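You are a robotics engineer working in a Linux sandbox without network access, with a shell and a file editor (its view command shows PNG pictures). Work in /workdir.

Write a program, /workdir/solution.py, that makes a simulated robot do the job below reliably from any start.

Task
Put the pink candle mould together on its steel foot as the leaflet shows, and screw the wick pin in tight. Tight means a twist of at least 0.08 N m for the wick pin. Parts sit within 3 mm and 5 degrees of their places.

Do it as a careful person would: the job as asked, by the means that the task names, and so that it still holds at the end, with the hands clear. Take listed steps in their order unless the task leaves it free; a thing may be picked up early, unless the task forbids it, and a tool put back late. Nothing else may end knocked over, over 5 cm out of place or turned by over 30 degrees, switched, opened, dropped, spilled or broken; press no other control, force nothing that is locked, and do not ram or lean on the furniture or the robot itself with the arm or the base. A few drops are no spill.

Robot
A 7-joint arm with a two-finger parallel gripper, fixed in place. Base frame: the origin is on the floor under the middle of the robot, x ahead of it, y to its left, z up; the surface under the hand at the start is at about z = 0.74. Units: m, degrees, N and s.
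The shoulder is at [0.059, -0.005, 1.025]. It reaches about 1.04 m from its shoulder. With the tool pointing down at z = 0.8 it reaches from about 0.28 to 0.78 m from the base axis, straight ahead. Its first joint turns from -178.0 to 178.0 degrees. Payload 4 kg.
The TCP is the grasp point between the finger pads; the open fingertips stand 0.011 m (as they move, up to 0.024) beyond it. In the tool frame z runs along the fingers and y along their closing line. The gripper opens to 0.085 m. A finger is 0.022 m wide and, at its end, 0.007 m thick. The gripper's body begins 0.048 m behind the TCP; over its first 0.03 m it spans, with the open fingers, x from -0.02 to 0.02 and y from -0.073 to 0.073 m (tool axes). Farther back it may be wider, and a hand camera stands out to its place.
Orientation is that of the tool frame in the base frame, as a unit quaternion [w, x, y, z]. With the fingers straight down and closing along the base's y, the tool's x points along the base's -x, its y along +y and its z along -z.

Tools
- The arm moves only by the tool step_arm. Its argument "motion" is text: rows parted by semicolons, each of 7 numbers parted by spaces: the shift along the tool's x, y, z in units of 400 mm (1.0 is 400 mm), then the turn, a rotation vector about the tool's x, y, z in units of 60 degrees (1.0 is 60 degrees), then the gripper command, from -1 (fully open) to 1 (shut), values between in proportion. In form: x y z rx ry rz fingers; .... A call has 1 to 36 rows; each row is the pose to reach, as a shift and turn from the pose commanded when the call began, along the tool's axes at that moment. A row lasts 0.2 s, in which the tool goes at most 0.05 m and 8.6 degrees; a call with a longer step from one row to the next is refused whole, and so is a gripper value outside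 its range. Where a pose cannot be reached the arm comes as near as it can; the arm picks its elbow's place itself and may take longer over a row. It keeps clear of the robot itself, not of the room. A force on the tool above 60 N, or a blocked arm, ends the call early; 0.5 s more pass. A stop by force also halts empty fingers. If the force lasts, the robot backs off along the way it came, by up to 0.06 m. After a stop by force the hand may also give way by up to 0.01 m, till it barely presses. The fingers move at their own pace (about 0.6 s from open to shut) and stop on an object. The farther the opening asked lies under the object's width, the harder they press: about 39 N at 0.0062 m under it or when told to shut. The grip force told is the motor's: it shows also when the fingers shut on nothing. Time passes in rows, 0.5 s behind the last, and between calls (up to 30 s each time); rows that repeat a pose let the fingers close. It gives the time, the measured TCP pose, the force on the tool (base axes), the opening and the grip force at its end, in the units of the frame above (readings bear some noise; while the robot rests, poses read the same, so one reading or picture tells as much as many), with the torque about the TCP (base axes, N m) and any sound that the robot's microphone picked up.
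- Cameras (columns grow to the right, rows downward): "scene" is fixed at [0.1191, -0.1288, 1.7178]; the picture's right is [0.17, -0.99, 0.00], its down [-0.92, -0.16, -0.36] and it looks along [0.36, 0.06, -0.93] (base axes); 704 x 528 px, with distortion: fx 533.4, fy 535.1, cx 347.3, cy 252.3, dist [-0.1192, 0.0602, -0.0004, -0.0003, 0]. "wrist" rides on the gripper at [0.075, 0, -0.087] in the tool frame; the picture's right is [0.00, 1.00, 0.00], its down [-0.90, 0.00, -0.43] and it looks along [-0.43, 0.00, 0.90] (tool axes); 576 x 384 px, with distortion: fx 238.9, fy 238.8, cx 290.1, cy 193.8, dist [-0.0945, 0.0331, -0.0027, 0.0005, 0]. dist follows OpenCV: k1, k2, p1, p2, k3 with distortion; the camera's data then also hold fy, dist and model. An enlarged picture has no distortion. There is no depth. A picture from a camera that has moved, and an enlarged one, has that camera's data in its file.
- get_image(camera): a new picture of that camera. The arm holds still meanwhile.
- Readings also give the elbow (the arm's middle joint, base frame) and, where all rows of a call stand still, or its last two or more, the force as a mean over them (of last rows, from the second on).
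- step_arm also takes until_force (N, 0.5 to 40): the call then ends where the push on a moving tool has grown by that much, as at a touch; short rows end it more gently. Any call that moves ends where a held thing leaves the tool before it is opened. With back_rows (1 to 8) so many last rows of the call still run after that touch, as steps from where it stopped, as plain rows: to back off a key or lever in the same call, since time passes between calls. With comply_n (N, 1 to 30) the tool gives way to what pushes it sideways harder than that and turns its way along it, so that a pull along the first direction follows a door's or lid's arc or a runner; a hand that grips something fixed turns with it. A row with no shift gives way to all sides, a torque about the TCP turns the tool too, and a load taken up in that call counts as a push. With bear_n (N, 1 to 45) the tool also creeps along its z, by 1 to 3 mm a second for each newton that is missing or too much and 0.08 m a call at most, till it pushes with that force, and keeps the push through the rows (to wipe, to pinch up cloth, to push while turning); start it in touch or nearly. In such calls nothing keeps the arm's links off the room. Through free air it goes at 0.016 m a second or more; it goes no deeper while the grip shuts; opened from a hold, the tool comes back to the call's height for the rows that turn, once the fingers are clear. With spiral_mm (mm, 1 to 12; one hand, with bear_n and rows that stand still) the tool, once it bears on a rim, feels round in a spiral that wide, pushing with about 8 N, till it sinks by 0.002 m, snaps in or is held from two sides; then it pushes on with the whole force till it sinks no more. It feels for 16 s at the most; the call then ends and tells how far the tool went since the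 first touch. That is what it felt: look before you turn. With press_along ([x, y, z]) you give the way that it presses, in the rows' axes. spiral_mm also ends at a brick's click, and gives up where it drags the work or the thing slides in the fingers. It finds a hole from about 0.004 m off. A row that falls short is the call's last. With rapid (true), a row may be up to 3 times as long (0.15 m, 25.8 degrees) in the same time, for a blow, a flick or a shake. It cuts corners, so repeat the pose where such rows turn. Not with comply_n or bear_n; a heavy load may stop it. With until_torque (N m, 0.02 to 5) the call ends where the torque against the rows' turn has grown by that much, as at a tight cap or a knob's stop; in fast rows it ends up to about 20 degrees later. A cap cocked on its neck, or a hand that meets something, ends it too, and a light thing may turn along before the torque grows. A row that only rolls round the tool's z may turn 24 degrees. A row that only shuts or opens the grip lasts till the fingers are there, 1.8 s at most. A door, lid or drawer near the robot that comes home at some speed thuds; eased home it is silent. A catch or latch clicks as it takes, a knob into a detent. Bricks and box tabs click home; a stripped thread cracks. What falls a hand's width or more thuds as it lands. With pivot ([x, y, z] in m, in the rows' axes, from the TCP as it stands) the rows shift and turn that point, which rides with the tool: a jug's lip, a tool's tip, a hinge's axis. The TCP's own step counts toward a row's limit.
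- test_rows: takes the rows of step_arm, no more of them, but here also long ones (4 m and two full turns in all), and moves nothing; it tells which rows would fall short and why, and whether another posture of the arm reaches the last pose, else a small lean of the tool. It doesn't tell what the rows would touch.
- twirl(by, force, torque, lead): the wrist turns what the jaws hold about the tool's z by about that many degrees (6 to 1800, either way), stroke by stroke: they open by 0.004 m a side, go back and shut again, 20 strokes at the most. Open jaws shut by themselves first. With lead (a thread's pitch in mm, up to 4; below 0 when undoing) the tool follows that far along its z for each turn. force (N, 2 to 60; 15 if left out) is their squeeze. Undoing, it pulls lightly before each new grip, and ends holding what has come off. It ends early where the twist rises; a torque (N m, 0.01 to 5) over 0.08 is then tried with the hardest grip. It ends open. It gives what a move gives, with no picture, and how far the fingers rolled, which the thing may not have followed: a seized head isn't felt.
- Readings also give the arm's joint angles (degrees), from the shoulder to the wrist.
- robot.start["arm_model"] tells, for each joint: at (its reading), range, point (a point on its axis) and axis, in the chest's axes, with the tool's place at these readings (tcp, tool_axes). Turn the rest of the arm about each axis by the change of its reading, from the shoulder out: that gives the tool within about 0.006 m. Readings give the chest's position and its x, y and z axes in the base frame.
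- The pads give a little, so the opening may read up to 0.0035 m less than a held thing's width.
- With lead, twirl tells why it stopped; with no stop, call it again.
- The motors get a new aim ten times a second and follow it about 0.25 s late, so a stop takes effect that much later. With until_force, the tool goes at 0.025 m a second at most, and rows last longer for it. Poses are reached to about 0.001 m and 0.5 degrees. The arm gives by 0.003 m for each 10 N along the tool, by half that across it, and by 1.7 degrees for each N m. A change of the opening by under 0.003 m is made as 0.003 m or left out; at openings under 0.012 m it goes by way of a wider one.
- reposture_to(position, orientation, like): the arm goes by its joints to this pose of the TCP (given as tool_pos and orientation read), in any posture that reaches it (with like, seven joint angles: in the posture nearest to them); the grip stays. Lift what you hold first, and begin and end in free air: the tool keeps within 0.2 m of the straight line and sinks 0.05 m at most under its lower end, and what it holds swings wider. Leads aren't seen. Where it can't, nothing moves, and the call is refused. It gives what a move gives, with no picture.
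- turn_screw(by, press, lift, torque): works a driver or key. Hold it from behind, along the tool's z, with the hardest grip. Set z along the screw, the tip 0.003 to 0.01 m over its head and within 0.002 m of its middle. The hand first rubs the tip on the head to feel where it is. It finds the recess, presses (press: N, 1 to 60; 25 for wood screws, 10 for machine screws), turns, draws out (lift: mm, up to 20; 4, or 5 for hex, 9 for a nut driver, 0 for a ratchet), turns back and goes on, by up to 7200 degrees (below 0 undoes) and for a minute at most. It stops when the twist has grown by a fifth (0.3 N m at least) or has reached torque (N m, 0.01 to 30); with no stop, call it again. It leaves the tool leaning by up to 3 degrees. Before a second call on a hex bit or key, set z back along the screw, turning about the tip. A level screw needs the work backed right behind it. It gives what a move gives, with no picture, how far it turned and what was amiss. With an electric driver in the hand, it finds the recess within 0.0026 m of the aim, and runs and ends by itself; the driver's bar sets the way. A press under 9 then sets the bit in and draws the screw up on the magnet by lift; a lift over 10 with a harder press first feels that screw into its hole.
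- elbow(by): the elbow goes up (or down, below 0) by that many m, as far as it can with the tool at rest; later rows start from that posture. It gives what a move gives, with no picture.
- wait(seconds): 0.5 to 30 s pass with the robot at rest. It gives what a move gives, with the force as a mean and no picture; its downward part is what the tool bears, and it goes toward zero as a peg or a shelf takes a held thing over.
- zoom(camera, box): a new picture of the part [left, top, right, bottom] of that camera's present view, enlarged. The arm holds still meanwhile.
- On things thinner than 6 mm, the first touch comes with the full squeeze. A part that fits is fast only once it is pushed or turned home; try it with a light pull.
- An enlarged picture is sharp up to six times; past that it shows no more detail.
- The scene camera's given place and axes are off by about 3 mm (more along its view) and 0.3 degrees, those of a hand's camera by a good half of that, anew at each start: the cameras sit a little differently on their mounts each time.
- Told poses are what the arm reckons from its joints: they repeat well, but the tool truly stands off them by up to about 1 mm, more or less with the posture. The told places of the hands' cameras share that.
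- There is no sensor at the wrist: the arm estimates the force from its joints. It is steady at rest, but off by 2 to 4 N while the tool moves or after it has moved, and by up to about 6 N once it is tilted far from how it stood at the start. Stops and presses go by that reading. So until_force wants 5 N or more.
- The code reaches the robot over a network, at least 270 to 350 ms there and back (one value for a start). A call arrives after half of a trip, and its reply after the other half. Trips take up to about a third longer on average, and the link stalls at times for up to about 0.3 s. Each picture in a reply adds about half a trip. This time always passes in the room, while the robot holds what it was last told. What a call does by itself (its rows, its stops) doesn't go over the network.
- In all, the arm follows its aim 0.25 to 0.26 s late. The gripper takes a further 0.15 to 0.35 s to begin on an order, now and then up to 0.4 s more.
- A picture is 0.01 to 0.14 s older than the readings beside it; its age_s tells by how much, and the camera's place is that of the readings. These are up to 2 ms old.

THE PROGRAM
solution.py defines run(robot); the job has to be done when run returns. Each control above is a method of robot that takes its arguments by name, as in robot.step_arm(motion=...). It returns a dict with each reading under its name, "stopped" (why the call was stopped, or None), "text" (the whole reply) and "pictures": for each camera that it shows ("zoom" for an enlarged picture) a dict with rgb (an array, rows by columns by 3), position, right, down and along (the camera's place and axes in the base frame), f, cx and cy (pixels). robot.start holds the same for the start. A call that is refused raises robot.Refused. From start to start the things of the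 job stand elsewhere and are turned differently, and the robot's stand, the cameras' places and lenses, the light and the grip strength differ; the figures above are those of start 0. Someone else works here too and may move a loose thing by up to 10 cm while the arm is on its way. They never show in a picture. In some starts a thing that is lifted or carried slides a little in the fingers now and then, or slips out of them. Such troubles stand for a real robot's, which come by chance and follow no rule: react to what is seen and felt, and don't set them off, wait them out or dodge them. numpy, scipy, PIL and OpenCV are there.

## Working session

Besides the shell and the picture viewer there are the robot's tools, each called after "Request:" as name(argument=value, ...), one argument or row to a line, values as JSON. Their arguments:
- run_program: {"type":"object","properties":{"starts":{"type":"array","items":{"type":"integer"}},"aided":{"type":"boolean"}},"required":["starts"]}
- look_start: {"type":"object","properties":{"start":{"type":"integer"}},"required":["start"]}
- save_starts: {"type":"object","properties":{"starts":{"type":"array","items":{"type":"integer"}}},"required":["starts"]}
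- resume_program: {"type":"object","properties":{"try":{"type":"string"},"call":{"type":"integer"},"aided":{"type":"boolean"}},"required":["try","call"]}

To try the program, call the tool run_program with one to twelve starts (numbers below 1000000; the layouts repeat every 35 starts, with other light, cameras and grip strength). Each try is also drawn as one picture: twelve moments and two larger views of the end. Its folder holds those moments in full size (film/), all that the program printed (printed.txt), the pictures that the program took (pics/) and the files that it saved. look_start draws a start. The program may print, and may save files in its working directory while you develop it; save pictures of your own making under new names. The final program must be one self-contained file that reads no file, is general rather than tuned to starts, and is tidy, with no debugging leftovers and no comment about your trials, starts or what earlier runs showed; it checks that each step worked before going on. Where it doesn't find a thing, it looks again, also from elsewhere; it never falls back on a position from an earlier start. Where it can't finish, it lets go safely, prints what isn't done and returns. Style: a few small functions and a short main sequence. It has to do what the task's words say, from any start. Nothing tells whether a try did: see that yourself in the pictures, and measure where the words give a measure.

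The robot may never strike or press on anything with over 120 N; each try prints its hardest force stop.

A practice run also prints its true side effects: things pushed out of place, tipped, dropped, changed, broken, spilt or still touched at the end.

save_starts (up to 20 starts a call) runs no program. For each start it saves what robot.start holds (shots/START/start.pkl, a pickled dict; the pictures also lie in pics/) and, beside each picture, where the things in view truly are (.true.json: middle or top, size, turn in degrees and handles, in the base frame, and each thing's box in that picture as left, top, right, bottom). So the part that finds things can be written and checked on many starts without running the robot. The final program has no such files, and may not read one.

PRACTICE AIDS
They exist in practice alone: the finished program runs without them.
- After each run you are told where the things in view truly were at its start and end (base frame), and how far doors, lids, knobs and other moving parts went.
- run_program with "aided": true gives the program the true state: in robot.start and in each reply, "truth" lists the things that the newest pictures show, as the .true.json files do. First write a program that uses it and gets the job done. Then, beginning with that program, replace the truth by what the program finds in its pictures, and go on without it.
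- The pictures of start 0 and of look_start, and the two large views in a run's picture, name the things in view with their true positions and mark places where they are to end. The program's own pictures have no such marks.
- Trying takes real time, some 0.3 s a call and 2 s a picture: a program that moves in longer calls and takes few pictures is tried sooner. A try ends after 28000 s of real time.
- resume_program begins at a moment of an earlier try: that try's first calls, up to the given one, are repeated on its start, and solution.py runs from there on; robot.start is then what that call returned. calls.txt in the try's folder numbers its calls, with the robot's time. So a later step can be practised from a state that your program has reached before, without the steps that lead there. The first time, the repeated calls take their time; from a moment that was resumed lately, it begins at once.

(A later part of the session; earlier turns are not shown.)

View /tmp/a.png

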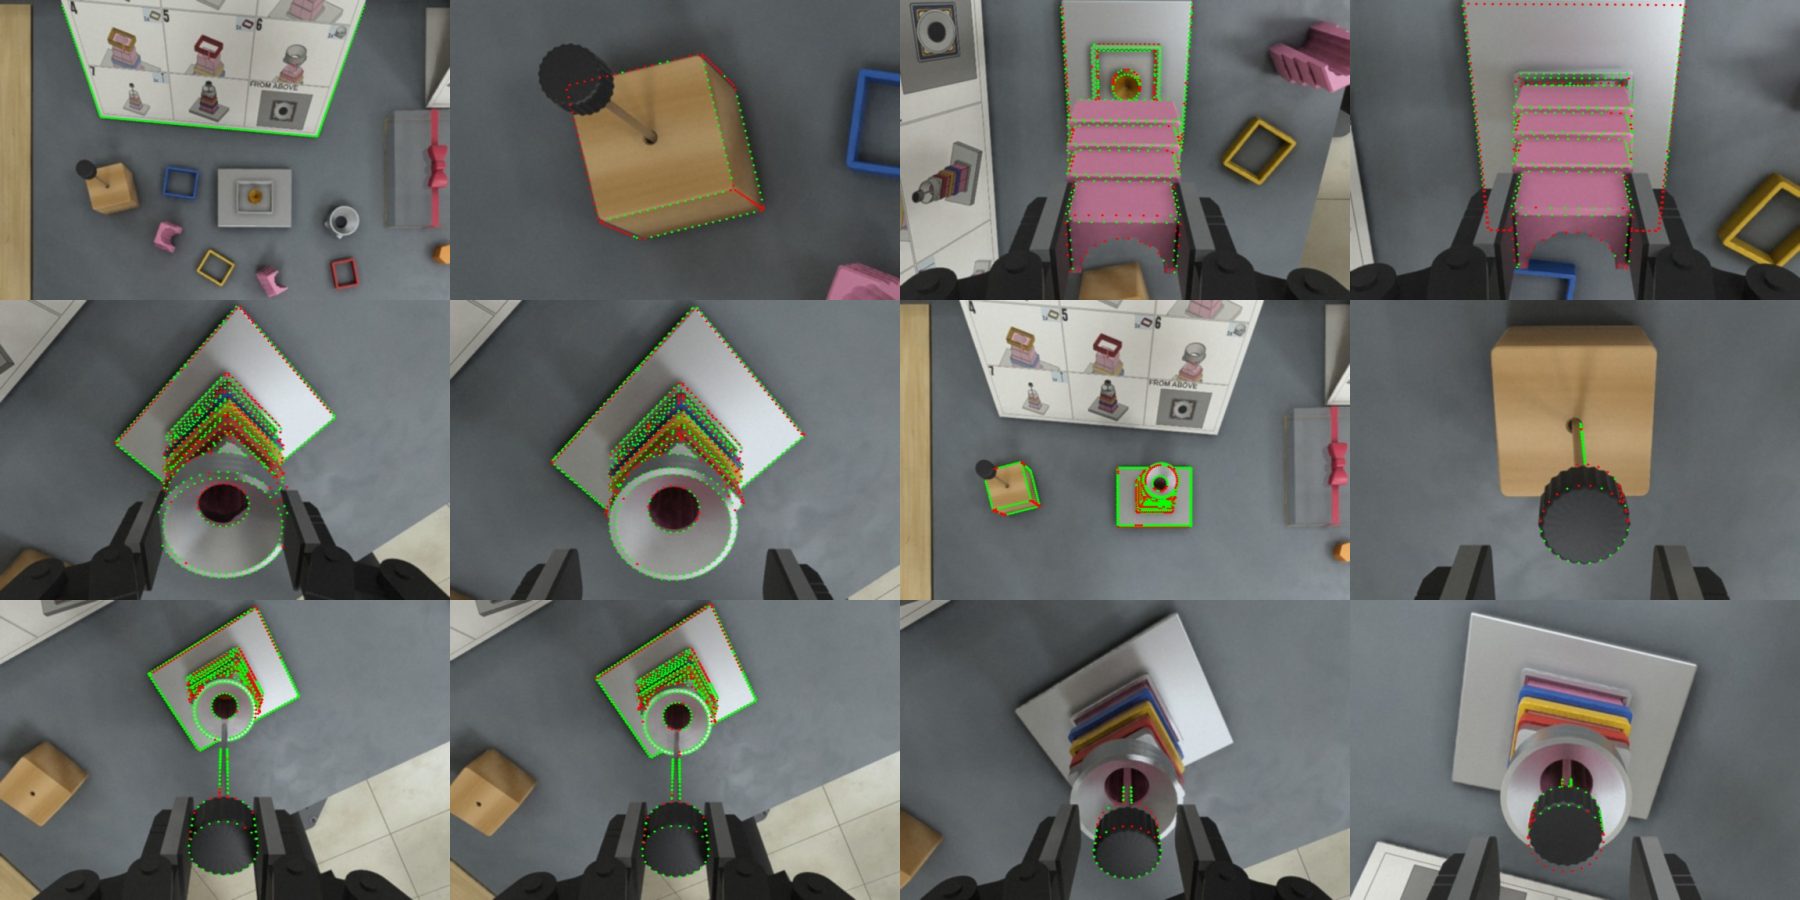

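```bash
cd /workdir && cat build.sh && wc -l src/* && cat src/a_vision.py
```

```text
#!/bin/bash
cd /workdir; if [ "$1" = final ]; then cat src/a_vision.py src/b_arm.py > solution.py; else cat src/a_vision.py src/b_arm.py src/z_debug.py > solution.py; fi; python3 -c "import solution"
  309 src/a_vision.py
  454 src/b_arm.py
   47 src/z_debug.py
  810 total
"""Put the split candle mould together on its steel foot and screw the wick pin in.

Every part has an edge model that is fitted to the wrist camera's pictures: on the
table before it is taken, in the hand before it is set in, and on the mould afterwards.
Lengths are in mm, angles in degrees, and poses are 4 x 4 matrices in the base frame.
"""
import functools
import itertools

import cv2
import numpy as np
from numpy.linalg import inv, norm
from scipy.spatial import ConvexHull
from scipy.spatial.transform import Rotation


# ---------------------------------------------------------------- geometry

def pose(x=0, y=0, z=0, yaw=0, pitch=0, roll=0):
    T = np.eye(4)
    T[:3, :3] = Rotation.from_euler("ZYX", [yaw, pitch, roll], degrees=True).as_matrix()
    T[:3, 3] = x, y, z
    return T


def from_vector(v):
    """The pose for a shift and a rotation vector."""
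    T = pose(*v[:3])
    T[:3, :3] = Rotation.from_rotvec(v[3:], degrees=True).as_matrix()
    return T


def to_vector(T):
    return np.r_[T[:3, 3], Rotation.from_matrix(T[:3, :3]).as_rotvec(degrees=True)]


def apply(T, points):
    return np.asarray(points) @ T[:3, :3].T + T[:3, 3]


def unit(v):
    return v / (norm(v, axis=-1, keepdims=True) + 1e-9)


# ---------------------------------------------------------------- shapes

class Shape:
    """Edge samples (point, direction, and the normal where a round side can only show
    as an outline) and the convex solids (planes) that the thing is made of."""

    def __init__(self, edges=(), solids=()):
        self.edges = np.reshape(edges, (-1, 3, 3))
        self.solids = list(solids)
        self.points = self.edges[:, 0]

    def __add__(self, other):
        return Shape(np.vstack([self.edges, other.edges]), self.solids + other.solids)

    def at(self, T):
        edges = self.edges @ T[:3, :3].T
        edges[:, 0] += T[:3, 3]
        return Shape(edges, [planes @ inv(T) for planes in self.solids])

    def hides(self, points, eye):
        hidden = np.zeros(len(points), bool)
        for planes in self.solids:
            height = points @ planes[:, :3].T + planes[:, 3] + 0.12
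            rate = (eye - points) @ planes[:, :3].T + 1e-9
            enter = np.where(rate < 0, -height / rate, 0).max(1)
            hidden |= enter < np.where(rate > 0, -height / rate, 1).min(1)
        return hidden

    def clearance(self, points):
        return min((points @ planes[:, :3].T + planes[:, 3]).max(1).min() for planes in self.solids)


def rectangle(a, b, z):
    return np.array([(a, b, z), (-a, b, z), (-a, -b, z), (a, -b, z), (a, b, z)], float)


def bracket(a, b, z):
    """Three sides of a mould half, from the parting plane round its back."""
    return np.array([(0, b, z), (a - 1, b, z), (a, b - 1, z), (a, 1 - b, z), (a - 1, -b, z), (0, -b, z)], float)


def circle(r, z):
    t = np.linspace(0, 2 * np.pi, 25)
    return np.c_[r * np.cos(t), r * np.sin(t), np.full(25, z)]


def line(corners, normal=(0, 0, 0)):
    edges = []
    for a, b in zip(np.array(corners[:-1], float), np.array(corners[1:], float)):
        n = int(norm(b - a) / 4 + 0.55)
        edges += [(a + (b - a) * (k + 0.5) / n, unit(b - a), normal) for k in range(n)]
    return Shape(edges)


def hull(points):
    return Shape(solids=[np.unique(ConvexHull(np.reshape(points, (-1, 3))).equations.round(6), axis=0)])


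def block(*outlines, smooth=False):
    """A convex solid through outlines that lie one above another."""
    sides = [line(side, unit(side[0] * (1, 1, 0)) * smooth) for side in np.stack(outlines, 1)]
    return sum([line(outline) for outline in outlines] + sides, hull(outlines))


def ring(*outlines):
    """A ring whose cross-section has a corner on each of the outlines."""
    sections = np.stack(outlines, 1)
    pieces = [hull(sections[k:k + 2]) for k in range(len(sections) - 1)]
    return sum([line(outline) for outline in outlines] + pieces, Shape())


def half_shape():
    t = np.radians(np.arange(-90, 91, 15))
    r = 13.3 + 1.7 * abs(np.cos(6 * t))
    shape = line(np.c_[r * np.cos(t), r * np.sin(t), np.full(len(t), 92)])
    shape += line([(0, 15, 0), (0, 15, 92)]) + line([(0, -15, 0), (0, -15, 92)])
    for a, b, z0, z1, c in ((29, 25, 0.6, 30, 0.8), (26.5, 22.5, 30, 50, 0.8),
                            (24, 20, 50, 70, 0.8), (21.5, 17.5, 70, 92, 1.5)):
        shape += block(bracket(a, b, z0), bracket(a, b, z1 - c), bracket(a - c, b - c, z1))
    return shape


def band_shape(a, b):
    section = (0, 0.5), (0, 11.5), (0.5, 12), (3.2, 12), (4, 11.2), (4, 0.8)
    return ring(*[rectangle(a - inset, b - inset, z) for inset, z in section])


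FOOT = (block(rectangle(70, 55, 0), rectangle(70, 55, 15), rectangle(69, 54, 16))
        + ring(rectangle(34, 30, 16), rectangle(34, 30, 23.8), rectangle(31.5, 27.5, 24),
               rectangle(29.5, 25.5, 22), rectangle(29.5, 25.5, 16))
        + block(circle(12, 16), circle(11.8, 34), smooth=True))
HALF = half_shape()
FUNNEL = (block(rectangle(25, 21, 0), rectangle(25, 21, 10))
          + ring(circle(27, 10), circle(27, 28), circle(24.4, 28), circle(12, 10.5)))
PIN = block(circle(2, 0), circle(2, 125), smooth=True) + block(circle(12.7, 125), circle(12.7, 141), smooth=True)
STAND = block(rectangle(35, 35, 0), rectangle(35, 35, 54.5))
LEAFLET = block(rectangle(2, 211, 0), rectangle(2, 211, 303)).at(pose(2, pitch=29))
PAD = (line([(11, 44.3, -25.5), (11, 44.3, 8.2), (11, 49.3, 8.2), (11, 49.3, -25.5)] * 2)
       + line([(-11, 42.9, -22), (-11, 42.9, 5)]) + line([(-6, 42.9, 11), (6, 42.9, 11)]))
OPEN_PADS = PAD + PAD.at(np.diag([1, -1, 1, 1]))


def fingertip(width):
    """How far the fingertips stand beyond the TCP at that opening."""
    return np.interp(width, (25, 44, 54, 62, 70, 85), (24, 22, 20.2, 18.4, 16, 11))


@functools.cache
def hand(width):
    """The gripper with its camera and the wrist, in the tool frame."""
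    def box(x0, x1, y0, y1, z0, z1):
        return block(*[rectangle((x1 - x0) / 2, (y1 - y0) / 2, z) + ((x0 + x1) / 2, (y0 + y1) / 2, 0) for z in (z0, z1)])

    y, z = width / 2, fingertip(width)
    finger = (box(-11, 11, y, y + 7, z - 37, z) + box(-8, 8, y + 7, y + 13, z - 45, z - 8)
              + box(-19, 19, y + 3, y + 33, z - 85, z - 42))
    return (finger + finger.at(pose(yaw=180)) + box(-20, 20, -40, 40, -100, -48) + box(-53, 38, -38, 38, -120, -82)
            + box(62, 97, -13, 13, -115, -83) + box(-46, 80, -46, 46, -300, -120))


# ---------------------------------------------------------------- seeing

# hue, its tolerance, least saturation
COLOURS = {"pink": (333, 17, 0.22), "blue": (220, 20, 0.38), "yellow": (50, 16, 0.33),
           "red": (358, 16, 0.35), "brass": (37, 16, 0.62), "wood": (35, 16, 0.25)}


class Picture:
    """An undistorted picture, its camera's pose, and the things that may block the view."""

    def __init__(self, data, camera, blockers=Shape()):
        self.camera, self.blockers = camera, blockers
        self.f, self.centre = data["f"], np.array([data["cx"], data["cy"]])
        rgb = cv2.GaussianBlur(data["rgb"].astype(np.float32) / 255, (0, 0), 0.7)
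        self.image, self.hsv = np.sqrt(rgb), cv2.cvtColor(rgb, cv2.COLOR_RGB2HSV)
        self.size = np.array(rgb.shape[1::-1])
        self.regions = dict.fromkeys((None, "steel", "brass"), np.ones_like(rgb[..., 0]))
        self.faintest = max(0.008, 3 * np.median(norm(np.diff(self.image, axis=1), axis=2)))

    def project(self, points):
        p = apply(inv(self.camera), points)
        return self.f * p[..., :2] / np.maximum(p[..., 2:], 1) + self.centre

    def on_plane(self, pixels, z):
        rays = np.insert((pixels - self.centre) / self.f, 2, 1, axis=-1) @ self.camera[:3, :3].T
        return self.camera[:3, 3] + rays * (z - self.camera[2, 3]) / rays[..., 2:]

    def scale(self, point):
        """Pixels for each mm at that point."""
        return self.f / apply(inv(self.camera), point)[2]

    def mask(self, colour):
        h, s, v = cv2.split(self.hsv)
        if colour == "steel":
            ridge = v / (cv2.morphologyEx(v, cv2.MORPH_OPEN, np.ones((9, 9))) + 0.01)
            return ((ridge > 1.25) & (s < 0.25)).astype(np.float32)
        hue, tolerance, saturation = COLOURS[colour]
        return ((abs((h - hue + 180) % 360 - 180) < tolerance) & (s > saturation) & (v > 0.08)).astype(np.float32)

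    def near(self, colour):
        if colour not in self.regions:
            self.regions[colour] = cv2.dilate(self.mask(colour), np.ones((7, 7)))
        return self.regions[colour]

    def edges_of(self, shape, T):
        """The visible edge samples: points (shape's frame), pixels, and normals in the picture."""
        eye = apply(inv(T), self.camera[:3, 3])
        points, directions, normals = shape.edges.transpose(1, 0, 2)
        pixels = self.project(apply(T, points))
        along = self.project(apply(T, points + directions)) - pixels
        seen = (abs((unit(eye - points) * normals).sum(1)) < 0.135) & (abs(pixels - self.size / 2) < self.size / 2 - 4).all(1)
        seen &= norm(along, axis=1) > 0.25 * self.scale(T[:3, 3])
        seen[seen] = ~(shape + self.blockers.at(inv(T))).hides(points[seen], eye)
        return points[seen], pixels[seen], unit(along[seen, ::-1] * (-1, 1))

    def nearest_edges(self, pixels, normals, reach):
        """How far along each normal the picture's nearest clear edge lies (nan: none)."""
        steps = np.arange(-2 * round(2 * reach) - 4, 2 * round(2 * reach) + 5) / 4
        rays = pixels[:, None] + steps[:, None] * normals[:, None]
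        strips = [sample(self.image, rays + k * normals[:, None, ::-1] * (-1, 1)) for k in range(-2, 3)]
        profile = np.mean(strips, 0)
        slope = norm(profile[:, 4:] - profile[:, :-4], axis=2)
        askew = norm(strips[-1] - strips[0], axis=2)[:, 3:-3] / 4
        middle, steps = slope[:, 1:-1], steps[3:-3]
        peak = (middle >= slope[:, :-2]) & (middle > slope[:, 2:]) & (middle > np.maximum(self.faintest, 2 * askew))
        merit = peak * np.sqrt(middle) * np.exp(-(steps / reach) ** 2)
        return np.where(peak.any(1), steps[merit.argmax(1)], np.nan)


def sample(image, pixels):
    return cv2.remap(image, pixels.astype(np.float32), None, cv2.INTER_LINEAR, borderMode=cv2.BORDER_REPLICATE)


def refine(picture, shape, guess, freedom, colour=None):
    """Fit the shape's edges to the picture's. freedom: how far it may shift and turn from
    the guess, in its own axes. Returns the pose and the share of its edges that were met."""
    state, share = np.zeros(6), 0
    scale = picture.scale(apply(guess, shape.points.mean(0)))
    for reach in (3, 2, 1.3, 0.9, 0.6, 0.5):
        reach = max(reach * scale, 1.5)
        points, pixels, normals = picture.edges_of(shape, guess @ from_vector(state))
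        if len(points) < 15:
            return guess, 0
        error = picture.nearest_edges(pixels, normals, reach)
        moved = [picture.project(apply(guess @ from_vector(state + d), points)) for d in 0.01 * np.eye(6)]
        slopes = ((moved - pixels) * normals).sum(2).T / 0.01
        met = np.isfinite(error) & (sample(picture.near(colour), (pixels + np.nan_to_num(error)[:, None] * normals)[None])[0] > 0)
        error, step = np.nan_to_num(error), np.zeros(6)
        prior = 1 / np.square(freedom, dtype=float)
        for _ in range(4):
            weight = met / (1 + (3 * (error - slopes @ step) / reach) ** 2) / reach ** 2
            step = np.linalg.solve(slopes.T * weight @ slopes + np.diag(prior), slopes.T * weight @ error - prior * state)
        state += step
        share = np.mean(met & (abs(error - slopes @ step) < 0.6 * reach))
    return guess @ from_vector(state), share


def slide(picture, shape, guesses, radius, colour):
    """Slide each guess over the picture by up to radius; the best matches come first."""
    middle = apply(guesses[0], shape.points.mean(0))
    shrink = min(1, 0.9 / picture.scale(middle))
    image = cv2.resize(picture.image, None, fx=shrink, fy=shrink, interpolation=cv2.INTER_AREA)
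    wanted = cv2.resize(picture.near(colour), image.shape[1::-1])
    gy, gx = np.gradient(cv2.GaussianBlur(image, (0, 0), 0.6), axis=(0, 1))
    r = int(radius * picture.scale(middle) * shrink) + 1
    maps = []
    for angle in np.arange(12) * np.pi / 12:
        c, s = np.cos(angle), np.sin(angle)
        edge = norm(c * gx + s * gy, axis=2) - 2 * norm(c * gy - s * gx, axis=2)
        maps.append(np.pad(wanted * np.sqrt(np.clip(edge / 0.06 - 0.05, 0, 1)), r + 1))
    matches = []
    for T in guesses:
        points, pixels, normals = picture.edges_of(shape, T)
        bins = np.round(np.arctan2(normals[:, 1], normals[:, 0]) * 12 / np.pi).astype(int) % 12
        cells = ((pixels + 0.5) * shrink + 1).astype(int)
        score = np.zeros((2 * r + 1, 2 * r + 1))
        for k, (u, v) in zip(bins, cells):
            score += maps[k][v:v + 2 * r + 1, u:u + 2 * r + 1]
        shift = (np.array(np.unravel_index(score.argmax(), score.shape))[::-1] - r) / shrink
        middle = apply(T, points.mean(0)) if len(points) else middle
        step = picture.on_plane(picture.project(middle) + shift, middle[2]) - middle
        matches.append((score.max() / (len(points) + 30), pose(*step) @ T))
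    return [T for _, T in sorted(matches, key=lambda match: -match[0])]


def locate(picture, shape, guesses, radius, freedom, colour=None):
    """The shape's pose near one of the guesses, and the share of its edges that were met."""
    fits = [refine(picture, shape, T, freedom, colour) for T in slide(picture, shape, guesses, radius, colour)[:5]]
    return max(fits, key=lambda fit: fit[1])


def spots(picture, colour, z, inner, outer, centre):
    """Likely places, best first, where a ring of that colour stands alone at height z."""
    dx, dy = np.mgrid[-450:450:2, -450:450:2]
    x, y = dx + centre[0], dy + centre[1]
    pixels = picture.project(np.dstack([x, y, np.full(x.shape, z)]))
    plan = sample(picture.mask(colour), pixels) * (abs(pixels - picture.size / 2) < picture.size / 2).all(2)
    r = np.hypot(*np.mgrid[-80:81:2, -80:81:2])
    rim, gap = (r >= inner) & (r <= outer), (r < inner - 6) | (abs(r - outer - 18) < 8)
    score = cv2.filter2D(plan, -1, rim / rim.sum() - 1.5 * gap / gap.sum()) * np.exp(-(np.hypot(dx, dy) / 380) ** 4)
    for _ in range(5):
        k = np.unravel_index(score.argmax(), score.shape)
        if score[k] > 0.08:
            yield x[k], y[k]
        score[np.hypot(x - x[k], y - y[k]) < 35] = 0
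```

```bash
cd /workdir && cat src/b_arm.py
```

```text
# ---------------------------------------------------------------- the arm

TABLE = 740
DOWN = pose(roll=180)                                   # fingers down, camera toward +x
MOUNT = pose(75.1, 0, -87.7, pitch=-25.5) @ pose(yaw=90)  # the wrist camera as told, in the tool frame
SHOULDER, WRIST, REACH = np.array([60, 0, 1025]), (0, 0, -309.5), 722
OPEN = 85.2


class Setback(Exception):
    """A step did not work out."""


def raised(T, height):
    return pose(z=height) @ T


def lean(T):
    """The angle between a tool's z and straight down."""
    return np.degrees(np.arccos(np.clip(-T[2, 2], -1, 1)))


def bearing(T):
    return np.degrees(np.arctan2(T[1, 3], T[0, 3] - SHOULDER[0]))


def wrist_roll(T):
    """About where the last joint stands at that tool pose."""
    return (np.degrees(np.arctan2(T[0, 1], -T[1, 1])) - bearing(T) + 180) % 360 - 180


def stretch(T):
    return norm(apply(T, WRIST) - SHOULDER)


def within_reach(T):
    """The same place, with the hand leaning toward the robot as far as the arm's length asks."""
    frame = pose(*T[:3, 3], yaw=bearing(T))
    for angle in range(45):
        leaning = frame @ pose(pitch=-angle) @ inv(frame) @ T
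        if stretch(leaning) <= REACH:
            break
    return leaning


class Arm:
    def __init__(self, robot):
        self.robot, self.opening, self.correction = robot, OPEN, np.eye(4)
        self.lens = robot.start["pictures"]["wrist"]
        self.holding = None
        self.read(robot.start)

    def read(self, reply, aim=None):
        """Take over a reply. Unless the move was stopped, its aim is exacter than the reading."""
        self.width, self.stopped = 1000 * reply["grip_width"], reply["stopped"]
        self.tool = pose(*1000 * np.array(reply["tool_pos"]))
        self.tool[:3, :3] = Rotation.from_quat(np.roll(reply["orientation"], -1)).as_matrix()
        if aim is not None and not self.stopped and norm(to_vector(inv(aim) @ self.tool)) < 2:
            self.tool = aim
        return not self.stopped

    def move(self, goal, step=30, guard=None):
        """Go straight to the goal, step mm a row. False if a force of guard N ended the move."""
        way = to_vector(inv(self.tool) @ goal)
        n = min(36, 1 + int(max(norm(way[:3]) / step, norm(way[3:]) / 6)))
        rows = [np.r_[way * k / n / np.repeat((400, 60), 3), 1 - 2 * self.opening / OPEN] for k in range(1, n + 1)]
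        motion = "; ".join(" ".join(f"{v:.6f}" for v in row) for row in rows)
        return self.read(self.robot.step_arm(motion=motion, **({"until_force": guard} if guard else {})), goal)

    def grip(self, opening):
        self.opening = min(opening, OPEN)
        self.move(self.tool)

    def travel(self, goal, height):
        """Go up to that height at least, and across to above the goal."""
        if self.tool[2, 3] < height - 2:
            self.move(within_reach(raised(self.tool, height - self.tool[2, 3])))
        goal = within_reach(raised(goal, max(0, height - goal[2, 3])))
        self.read(self.robot.reposture_to(
            position=(goal[:3, 3] / 1000).tolist(),
            orientation=np.roll(Rotation.from_matrix(goal[:3, :3]).as_quat(), 1).tolist(),
            like=[bearing(goal), 20, 0, 80, 0, 80, wrist_roll(goal)]), goal)

    def look(self, points, margin, blockers=Shape()):
        """An enlarged picture of these points. It also tells the tool's pose most exactly."""
        p = apply(inv(self.tool @ MOUNT), points)
        p[:, 2] = np.maximum(p[:, 2], 30)
        p = np.vstack([p + (margin, margin, 0), p - (margin, margin, 0)])
        K = np.array([[self.lens["f"], 0, self.lens["cx"]], [0, self.lens["fy"], self.lens["cy"]], [0, 0, 1]])
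        pixels = cv2.projectPoints(p, np.zeros(3), np.zeros(3), K, np.array(self.lens["dist"]))[0][:, 0]
        size = np.array(self.lens["rgb"].shape[1::-1])
        low = np.clip(pixels.min(0), 0, size - 40)
        box = np.r_[low, np.clip(pixels.max(0), low + 40, size)].astype(int)
        data = self.robot.zoom(camera="wrist", box=box.tolist())["pictures"]["zoom"]
        camera = pose(*1000 * np.array(data["position"]))
        camera[:3, :3] = Rotation.from_matrix(np.c_[data["right"], data["down"], data["along"]]).as_matrix()
        self.tool = camera @ inv(MOUNT)
        fingers = Shape(solids=hand(round(self.width)).at(self.tool).solids[:7])
        return Picture(data, camera @ self.correction, blockers + fingers)

    def calibrate(self):
        """Find how the camera truly sits on the hand, from the open finger pads."""
        self.grip(OPEN)
        picture = self.look(apply(self.tool, OPEN_PADS.points), 8)
        picture.blockers = Shape()
        guesses = [self.tool @ pose(*shift) for shift in np.mgrid[-3:4:3, -3:4:3, -3:4:3].reshape(3, -1).T]
        pads, share = max((refine(picture, OPEN_PADS, T, (5, 5, 5, 0.01, 0.01, 0.01)) for T in guesses), key=lambda f: f[1])
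        if share > 0.7:
            self.correction = inv(self.tool @ MOUNT) @ self.tool @ inv(pads) @ picture.camera
        return share > 0.7


# ---------------------------------------------------------------- the things

RESTING = (20, 20, 0.3, 0.1, 0.1, 20)
SEEN = 0.42     # the share of its edges that a thing must show


class Thing:
    """Something on the table. ring: the height, and inner and outer radius, of the ring of
    its colour that it shows from above. period: the turn after which it looks the same."""

    def __init__(self, name, shape, colour, ring=None, period=180):
        self.name, self.shape, self.colour, self.ring, self.period = name, shape, colour, ring, period
        self.pose = None

    def points(self):
        return apply(self.pose, self.shape.points)

    def turned(self, T):
        middle = pose(*self.shape.points.mean(0)[:2])
        return [T @ middle @ pose(yaw=yaw) @ inv(middle) for yaw in range(0, self.period, 6)]


class Part(Thing):
    """A piece of the mould. seat: its height on the foot. entry: how far above the seat it is
    still free. grips: (turn, width) for the ways to take it, fingertips at height tips."""

    def __init__(self, name, shape, colour, ring, seat, entry, tips, grips, period=180):
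        super().__init__(name, shape, colour, ring, period)
        self.entry, self.tips, self.grips = entry, tips, grips
        self.seats = [pose(z=seat, yaw=yaw) for yaw in range(0, 360, min(period, 180))]
        self.seat = None

    def grasps(self):
        """(Tool pose in the part's frame, width) for each way to take it."""
        for (yaw, width), tilt in itertools.product(self.grips, range(-30, 31, 5)):
            t = np.radians(tilt)
            x, z = 0, self.tips + 11 * abs(np.sin(t))
            if self.shape is HALF:      # the pads must stay clear of the other half
                x = 1.5 + 11 / np.cos(t) + max(0, (z - 92) * np.tan(t) * np.cos(np.radians(yaw)))
            yield pose(x, 0, z, yaw, tilt) @ DOWN @ pose(z=-fingertip(width)), width


def half():
    return Part("mould half", HALF, "pink", (46, 0, 26), 16, 21, 72, [(0, 35), (180, 35)], period=360)


def band(colour, a, b, seat):
    grips = [(0, 2 * b), (180, 2 * b), (90, 2 * a), (270, 2 * a)]
    return Part(colour + " band", band_shape(a, b), colour, (8, b - 4, a + 5), seat, 112 - seat, 2.5, grips)


class Bench:
    """What is known of the things on the table."""

    def __init__(self):
        self.foot = Thing("foot", FOOT, "brass", (30, 0, 11))
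        self.stand = Thing("pin stand", STAND, "wood", (45, 0, 46), period=90)
        self.leaflet = Thing("leaflet", LEAFLET, None)
        funnel = Part("funnel", FUNNEL, "steel", (28, 22, 28), 100, 12, 12, [(yaw, 54) for yaw in range(0, 360, 45)])
        self.pin = Part("wick pin", PIN, None, None, 21, 112, 121, [(yaw, 25) for yaw in range(0, 360, 30)], period=30)
        self.parts = [half(), half(), band("blue", 31, 27, 46), band("yellow", 28.5, 24.5, 66),
                      band("red", 26, 22, 86), funnel, self.pin]

    def loose(self):
        return [self.stand, self.leaflet] + [part for part in self.parts if part.seat is None]

    def others(self, *left_out):
        things = [thing for thing in [self.foot] + self.loose() if thing.pose is not None and thing not in left_out]
        return sum((thing.shape.at(thing.pose) for thing in things), Shape())

    def safe_height(self, hang=25):
        """The TCP's height at which something that hangs so far below it passes over all things."""
        return max(TABLE + 155, self.others(self.leaflet).points[:, 2].max(initial=0)) + 15 + hang


# ---------------------------------------------------------------- finding things

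def search(arm, bench, thing, overview):
    """Look closely at each spot of the overview where the thing might be."""
    if thing is bench.leaflet:
        guesses = [pose(*bench.foot.pose[:2, 3] + (150, y), TABLE, yaw) for y in (-80, 0, 80) for yaw in range(-16, 17, 2)]
        found, share = locate(overview, LEAFLET, guesses, 80, RESTING)
        return found if share > 0.3 else None
    z, inner, outer = thing.ring
    centre = (600, -100) if thing is bench.foot else bench.foot.pose[:2, 3]
    twins = [part.pose[:2, 3] for part in bench.parts if part.shape is thing.shape and part.pose is not None]
    for x, y in spots(overview, thing.colour, TABLE + z, inner, outer, centre):
        if any(norm(twin - (x, y)) < 35 for twin in twins):
            continue
        guesses = thing.turned(pose(x, y, TABLE) @ pose(*-thing.shape.points.mean(0)[:2]))
        picture = arm.look(apply(guesses[0], thing.shape.points), 35, bench.others())
        found, share = locate(picture, thing.shape, guesses, 24, RESTING, thing.colour)
        if share > SEEN and all(norm(twin - found[:2, 3]) > 5 for twin in twins):
            return found
    return None


def survey(arm, bench, wanted):
    """Check from above where everything stands; look from elsewhere for what is missing."""
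    arm.opening = OPEN
    for x, y, z in ((400, -80, 1230), (470, -230, 1200), (470, 60, 1200), (330, -80, 1150), (560, -80, 1200)):
        arm.travel(pose(x, y, z) @ DOWN @ pose(pitch=25), bench.safe_height())
        if arm.width < OPEN - 2:
            arm.grip(OPEN)
        overview = arm.look(apply(pose(x + 260, y, TABLE), rectangle(300, 400, 0)), 0)
        things = [thing for thing in [bench.foot] + bench.loose() if thing is not bench.pin]
        for thing in things:
            if thing.pose is not None and thing is not bench.leaflet:
                overview.blockers = bench.others(thing)
                found, share = refine(overview, thing.shape, thing.pose, RESTING, thing.colour)
                if share < SEEN or norm(found[:3, 3] - thing.pose[:3, 3]) > 6:
                    thing.pose = None
        overview.blockers = Shape()
        for thing in things:
            if thing.pose is None and (thing is bench.foot or bench.foot.pose is not None):
                thing.pose = search(arm, bench, thing, overview)
        bench.pin.pose = None if bench.stand.pose is None else raised(bench.stand.pose, 9.5)
        if bench.foot.pose is not None and wanted.pose is not None:
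            return
    raise Setback(f"the {wanted.name if bench.foot.pose is not None else 'foot'} is not to be seen")


# ---------------------------------------------------------------- handling a part

def strain(T, rise):
    """How awkward a tool pose is that must also be held some way higher."""
    beyond = max(stretch(T), stretch(raised(T, rise))) - REACH
    return lean(T) + 0.04 * abs(wrist_roll(T)) + 2 * max(0, abs(wrist_roll(T)) - 150) + 10 * max(0, beyond)


def best_seat(bench, part, grasp):
    return min(part.seats, key=lambda seat: strain(bench.foot.pose @ seat @ grasp, part.entry))


def crowding(tool, width, obstacles):
    """A cost for the hand coming close to the obstacles or the table, at that pose and on its way there."""
    near = obstacles.points[norm(obstacles.points - tool[:3, 3], axis=1) < 300]
    points = apply(inv(tool), near)
    gap = hand(width).clearance(np.vstack([points + (0, 0, back) for back in (0, 20, 45)] + [(0, 0, 999)]))
    floor = apply(tool, hand(width).points)[:, 2].min() - TABLE
    return 3 * max(0, 6 - gap) + 40 * max(0, 1 - min(gap, floor))


def plan_grasp(bench, part):
    obstacles = bench.others(part)

    def cost(option):
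        grasp, width = option
        placing = bench.foot.pose @ best_seat(bench, part, grasp) @ grasp
        return (strain(part.pose @ grasp, 55 if part is bench.pin else 20) + strain(placing, part.entry) + 0.3 * width
                + crowding(part.pose @ grasp, width + 14, obstacles) + crowding(placing, width + 8, obstacles)
                + 10 * (part.shape is HALF and grasp[0, 0] < 0))

    return min(part.grasps(), key=cost)


def spot_again(arm, bench, part):
    """Measure the part from close by. False if it isn't where it was."""
    if part is bench.pin:
        picture = arm.look(np.vstack([part.points(), bench.stand.points()]), 10, bench.others(bench.stand))
        bench.stand.pose, share = locate(picture, STAND, [bench.stand.pose], 8, RESTING, "wood")
        picture.blockers += STAND.at(bench.stand.pose)
        upright = pose(*bench.stand.pose[:2, 3], TABLE + 9.5)
        upright[:3, :3] = pose(yaw=np.degrees(np.arctan2(part.pose[1, 0], part.pose[0, 0])))[:3, :3]
        leans = [upright @ pose(pitch=a, roll=b) for a in (-2, 0, 2) for b in (-2, 0, 2)]
        found, share = max((refine(picture, PIN, T, (1, 1, 0.3, 3, 3, 0.01)) for T in leans), key=lambda f: f[1])
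    else:
        picture = arm.look(part.points(), 14, bench.others(part))
        guesses = part.turned(part.pose) if part.shape is FUNNEL else [part.pose]
        found, share = locate(picture, part.shape, guesses, 10, RESTING, part.colour)
        if part.period == 180 and found[:3, 0] @ part.pose[:3, 0] < 0:
            found = found @ pose(yaw=180)
    turn = norm(to_vector(inv(part.pose) @ found)[3:])
    part.pose = found if share > SEEN else None
    return share > SEEN and turn < 15


def pick(arm, bench, part):
    """Take the part and lift it. Returns the tool's pose in the part's frame."""
    grasp, width = plan_grasp(bench, part)
    back = grasp @ pose(z=-45)
    arm.opening = width + 14
    arm.travel(part.pose @ back, bench.safe_height())
    arm.move(within_reach(part.pose @ back))
    if not spot_again(arm, bench, part):
        raise Setback(f"the {part.name} has moved")
    arm.move(part.pose @ back)
    if not arm.move(part.pose @ grasp, step=5, guard=8):
        raise Setback(f"the hand met something on its way to the {part.name}")
    arm.grip(0)
    if abs(arm.width - width) > 2.5:
        raise Setback(f"the fingers missed the {part.name}")
    arm.holding = part, part.pose @ grasp, arm.width
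    part.pose = None
    arm.move(raised(arm.tool, 55 if part is bench.pin else 20), step=8)
    return grasp


def check_grip(arm):
    part, _, width = arm.holding
    if arm.width < width - 3:
        arm.holding = None
        raise Setback(f"the {part.name} slipped out of the fingers")


def measure(arm, bench, part, grasp):
    """See the held part and the mould in one picture. Returns the grasp as it is now."""
    check_grip(arm)
    foot = bench.foot
    held = part.shape.at(arm.tool @ inv(grasp))
    picture = arm.look(np.vstack([held.points, apply(foot.pose, rectangle(60, 55, 16))]), 8, bench.others(foot))
    guesses = [arm.tool @ pose(z=12) @ pose(pitch=pitch) @ pose(z=-12) @ inv(grasp) for pitch in range(-12, 13, 3)]
    in_tool = part.shape.at(inv(grasp))
    flat = part.shape is not FUNNEL and part is not bench.pin
    freedom = (4, 0.7, 4, 0.7 if flat else 1.5, 6, 0.7 if flat else 3)
    tool, share = locate(picture, in_tool, [T @ grasp for T in guesses], 8, freedom, part.colour)
    if share < SEEN:
        raise Setback(f"the {part.name} is not to be seen in the hand")
    picture.blockers = bench.others(foot) + in_tool.at(tool)
    found, share = locate(picture, foot.shape, [foot.pose], 6, (5, 5, 0.5, 0.1, 0.1, 2))
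    if share < 0.3:
        raise Setback("the foot has moved")
    foot.pose = found
    return grasp @ inv(tool) @ arm.tool


def set_in(arm, bench, part, grasp):
    """Carry the part to the mould, line it up by sight and lower it onto its seat."""
    foot, seat = bench.foot, best_seat(bench, part, grasp)
    beside = pose(4 if part.shape is HALF else 0)      # a half comes down clear of the other one
    aim = seat @ pose(0.25 if part.shape is HALF else 0)
    hang = arm.tool[2, 3] - apply(arm.tool @ inv(grasp), part.shape.points)[:, 2].min()
    arm.travel(raised(foot.pose @ seat @ beside @ grasp, part.entry + 5), bench.safe_height(hang))
    grasp = measure(arm, bench, part, grasp)
    for guard in (8, 12, 16):
        over = raised(foot.pose @ seat @ beside @ grasp, part.entry)
        arm.move(within_reach(raised(over, max(0, arm.tool[2, 3] - over[2, 3]))))
        arm.move(over, step=5, guard=10)
        grasp = measure(arm, bench, part, grasp)
        arm.move(raised(foot.pose @ aim @ grasp, part.entry), step=3)
        if arm.move(foot.pose @ aim @ grasp, step=3, guard=guard):
            break
        arm.move(raised(foot.pose @ aim @ grasp, part.entry), step=5)
    else:
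        raise Setback(f"the {part.name} does not go onto its seat")
    check_grip(arm)
    arm.grip(arm.width + 12)
    arm.holding, part.pose = None, foot.pose @ seat
    return seat


def check_seated(arm, bench, part, seat):
    """Draw back, and see that the part sits where it belongs."""
    arm.move(within_reach(arm.tool @ pose(z=-part.entry - 30 if part.colour in ("blue", "yellow", "red") else -45)), step=10)
    foot = bench.foot
    picture = arm.look(np.vstack([part.points(), apply(foot.pose, rectangle(60, 55, 16))]), 8, bench.others(foot))
    foot.pose, _ = refine(picture, foot.shape, foot.pose, (5, 5, 0.5, 0.1, 0.1, 2))
    picture.blockers = bench.others(part)
    found, share = refine(picture, part.shape, foot.pose @ seat, (1, 1, 3, 2, 2, 2), part.colour)
    error = to_vector(inv(foot.pose @ seat) @ found)
    if share < SEEN or norm(error[:3]) > 2.2 or norm(error[3:]) > 3.5:
        raise Setback(f"the {part.name} does not sit right")
    part.seat, part.pose = seat, foot.pose @ seat
    foot.shape += part.shape.at(seat)
    for twin in bench.parts:
        if twin.shape is part.shape and twin is not part:
            twin.seats = [seat @ pose(yaw=180)]


def let_go(arm, bench):
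    """Put down what the hand holds where it came from, open the fingers and rise."""
    if arm.holding:
        part, origin, _ = arm.holding
        arm.travel(origin, bench.safe_height(origin[2, 3] - TABLE + 10))
        arm.move(raised(origin, 55 if part is bench.pin else 20))
        arm.move(origin, step=3, guard=8)
        arm.holding = None
    arm.grip(max(arm.opening, arm.width + 12))
    arm.move(within_reach(arm.tool @ pose(z=-45)), step=10)


def mount(arm, bench, part):
    """Fit one part, starting afresh after a setback."""
    for _ in range(5):
        survey(arm, bench, part)
        try:
            seat = set_in(arm, bench, part, pick(arm, bench, part))
            if part is not bench.pin:
                check_seated(arm, bench, part, seat)
            return
        except Setback as setback:
            print(f"Trying again: {setback}.")
            let_go(arm, bench)
    raise Setback(f"the {part.name} could not be fitted")


def knob_pose(arm, bench):
    """The pin as it stands in the mould."""
    pin, foot = bench.pin, bench.foot
    picture = arm.look(np.vstack([pin.points(), apply(foot.pose, rectangle(60, 55, 16))]), 8, bench.others(foot))
    foot.pose, _ = refine(picture, foot.shape, foot.pose, (5, 5, 0.5, 0.1, 0.1, 2))
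    picture.blockers = bench.others(pin)
    guesses = [foot.pose @ pose(z=z) for z in (17, 19, 21, 23)]
    found, share = max((refine(picture, PIN, T, (0.3, 0.3, 4, 1, 1, 0.01)) for T in guesses), key=lambda f: f[1])
    if share < SEEN:
        raise Setback("the wick pin is not to be seen in the mould")
    return found


def screw_in(arm, bench):
    """Take the knob from straight above and turn it until it holds the torque twice running."""
    arm.grip(40)
    pin = knob_pose(arm, bench)
    yaw = np.degrees(np.arctan2(arm.tool[0, 1], -arm.tool[1, 1]))
    arm.move(pose(*apply(pin, (0, 0, 145 + 2)), yaw) @ DOWN, step=5, guard=8)
    for _ in range(6):
        reply = arm.robot.twirl(by=1800, lead=0.7, torque=0.16)
        arm.read(reply)
        if "torque" in (reply["stopped"] or "") and reply["fingers rolled"] < 15:
            break
    else:
        raise Setback("the wick pin does not come tight")
    arm.move(within_reach(raised(arm.tool, 30)), step=10)
    if (inv(bench.foot.pose) @ knob_pose(arm, bench))[2, 3] > 19.3:
        raise Setback("the wick pin is tight before it is all the way down")


def run(robot):
    arm, bench = Arm(robot), Bench()
    try:
        arm.calibrate()
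        for part in bench.parts:
            mount(arm, bench, part)
        screw_in(arm, bench)
        print("The mould is together and the wick pin is tight.")
    except (Setback, robot.Refused) as trouble:
        missing = [part.name for part in bench.parts if part.seat is None]
        print(f"Stopped: {trouble}. Not done: {', '.join(missing)}.")
        let_go(arm, bench)
    arm.move(within_reach(raised(arm.tool, 60)))
```

```bash
cd /workdir && cat src/z_debug.py; ls; ls runs; ls dev; cat dev/t1.py; cat mont.py
```

```text
# ======== DEV ONLY
import pickle as _pk, sys as _sys, time as _time
np.set_printoptions(precision=1,suppress=True,linewidth=200)
_S=dict(n=0,f=None,t=0,depth=0,pics=[])
def _log(*a):
    if _S['f'] is None: _S['f']=open('log.txt','w')
    print(f"{_S['t']:6.1f}",*a,file=_S['f'],flush=True)
def _ypr(T): return np.r_[T[:3,3],Rotation.from_matrix(T[:3,:3]).as_euler('ZYX',degrees=True)]
def _overlay(pic,shape,T):
    if not hasattr(pic,'dbg'): return
    P,u,n=pic.edges_of(shape,T)
    if len(P):
        e=pic.nearest_edges(u,n,max(1.5,.5*pic.scale(T[:3,3])))
        for a,o in zip(u,e): cv2.circle(pic.dbg,tuple(np.round(a*8).astype(int)),7,(0,255,0) if abs(o)<1 else (0,0,255),-1,cv2.LINE_AA,3)
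    cv2.imwrite(f'v{pic.n:03d}.jpg',pic.dbg,[cv2.IMWRITE_JPEG_QUALITY,90])
def _wrapfit(fn):
    def w(pic,shape,g,*a,**k):
        _S['depth']+=1
        try: T,s=fn(pic,shape,g,*a,**k)
        finally: _S['depth']-=1
        if _S['depth']==0:
            g0=g[len(g)//2] if isinstance(g,list) else g
            _log(f'   {fn.__name__} v{pic.n:03d}',_sys._getframe(1).f_code.co_name,len(shape.points),a[-1] if isinstance(a[-1],str) else '',f'share {s:.2f}',_ypr(T),'d',to_vector(inv(g0)@T))
            if _sys._getframe(1).f_code.co_name!='<genexpr>' or s>getattr(pic,'best',0):
                if _sys._getframe(1).f_code.co_name=='<genexpr>': pic.best=s; pic.dbg=pic.raw.copy()
                _overlay(pic,shape,T)
        return T,s
    return w
refine=_wrapfit(refine); locate=_wrapfit(locate)
_look=Arm.look
def look(self,*a,**k):
    t0=self.tool; p=_look(self,*a,**k); _S['n']+=1; p.n=_S['n']; p.raw=(p.image[...,::-1]**2*255).astype(np.uint8); p.dbg=p.raw.copy()
    cv2.imwrite(f'v{p.n:03d}.jpg',p.dbg); _S['pics'].append(dict(n=p.n,camera=p.camera,f=p.f,centre=p.centre,tool=self.tool,width=self.width)); _pk.dump(_S['pics'],open('pics.pkl','wb'))
    return p
Arm.look=look
_read=Arm.read
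def read(self,reply,aim=None):
    r=_read(self,reply,aim); _S['t']=reply['t']
    _log(_sys._getframe(2).f_code.co_name,_sys._getframe(1).f_code.co_name,_ypr(self.tool@DOWN),'' if aim is None or self.tool is aim else ('OFF',to_vector(inv(aim)@self.tool)),'w',round(self.width,1),'F',reply['force'],'j7',reply['joint angles'][-1],(reply['stopped'] or '')[:110],[l for l in reply['text'].split('\n') if l.startswith(('sound','heard','fingers rolled'))] or '')
    return r
Arm.read=read
_print=print
def print(*a,**k):
    _print(*a,**k)
    if 'file' not in k: _log('!!!',*a)
build.sh
dev
mont.py
pics
runs
shots
solution.py
src
start0
001_start0
003_start0
004_start0
005_start0
006_start0
006_start1
006_start13
006_start15
006_start16
006_start17
006_start19
006_start2
006_start4
006_start5
006_start7
006_start8
007_start0
008_start0
009_start0
010_start0
011_start0
012_start0
ba.py
ba2.py
ba3.py
geo.py
lib0.py
lib1.py
t.py
t1.py
t2.py
t3.py
import sys,pickle,time; sys.path[:0]=['/workdir','/workdir/src']
from a_vision import *
from mont import mont
np.set_printoptions(precision=2,suppress=True,linewidth=160)
def camof(p,d=(0,0,0,0,0,0)):
    C=pose(*np.array(p['position'])*1000); C[:3,:3]=Rotation.from_matrix(np.array([p['right'],p['down'],p['along']]).T).as_matrix(); return C@from_vector(np.array(d,float))
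def draw(pic,shape,T,s=2,im=None):
    if im is None: im=cv2.resize((pic.image[...,::-1]**2*255).astype(np.uint8),None,fx=s,fy=s,interpolation=cv2.INTER_CUBIC)
    P,u,n=pic.edges_of(shape,T)
    if len(P):
      e=pic.nearest_edges(u,n,max(1.5,.5*pic.scale(T[:3,3])))
      for a,o in zip(u,e): cv2.circle(im,tuple(np.round(((a+.5)*s-.5)*8).astype(int)),int(5*s),(0,255,0) if abs(o)<1 else (0,0,255),-1,cv2.LINE_AA,3)
    return im
def load(r): return pickle.load(open(f'/workdir/runs/{r}/log.pkl','rb'))
def yawof(T): return np.degrees(np.arctan2(T[1,0],T[0,0]))
MOUNT=pose(75,0,-87.7)@pose(pitch=-25.5)@pose(yaw=90)
import sys, cv2, numpy as np
def mont(files,out,cols=3,w=None):
    ims=[cv2.imread(f) if isinstance(f,str) else f for f in files]
    if w: ims=[cv2.resize(i,(w,int(i.shape[0]*w/i.shape[1])),interpolation=cv2.INTER_AREA if w<i.shape[1] else cv2.INTER_CUBIC) for i in ims]
    H=max(i.shape[0] for i in ims);W=max(i.shape[1] for i in ims)
    rows=(len(ims)+cols-1)//cols
    M=np.zeros((rows*H,cols*W,3),np.uint8)
    for k,i in enumerate(ims):
        M[k//cols*H:k//cols*H+i.shape[0],k%cols*W:k%cols*W+i.shape[1]]=i
    cv2.imwrite(out,M)
if __name__=='__main__':
    mont(sys.argv[4:],sys.argv[1],int(sys.argv[2]),int(sys.argv[3]) or None)
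```

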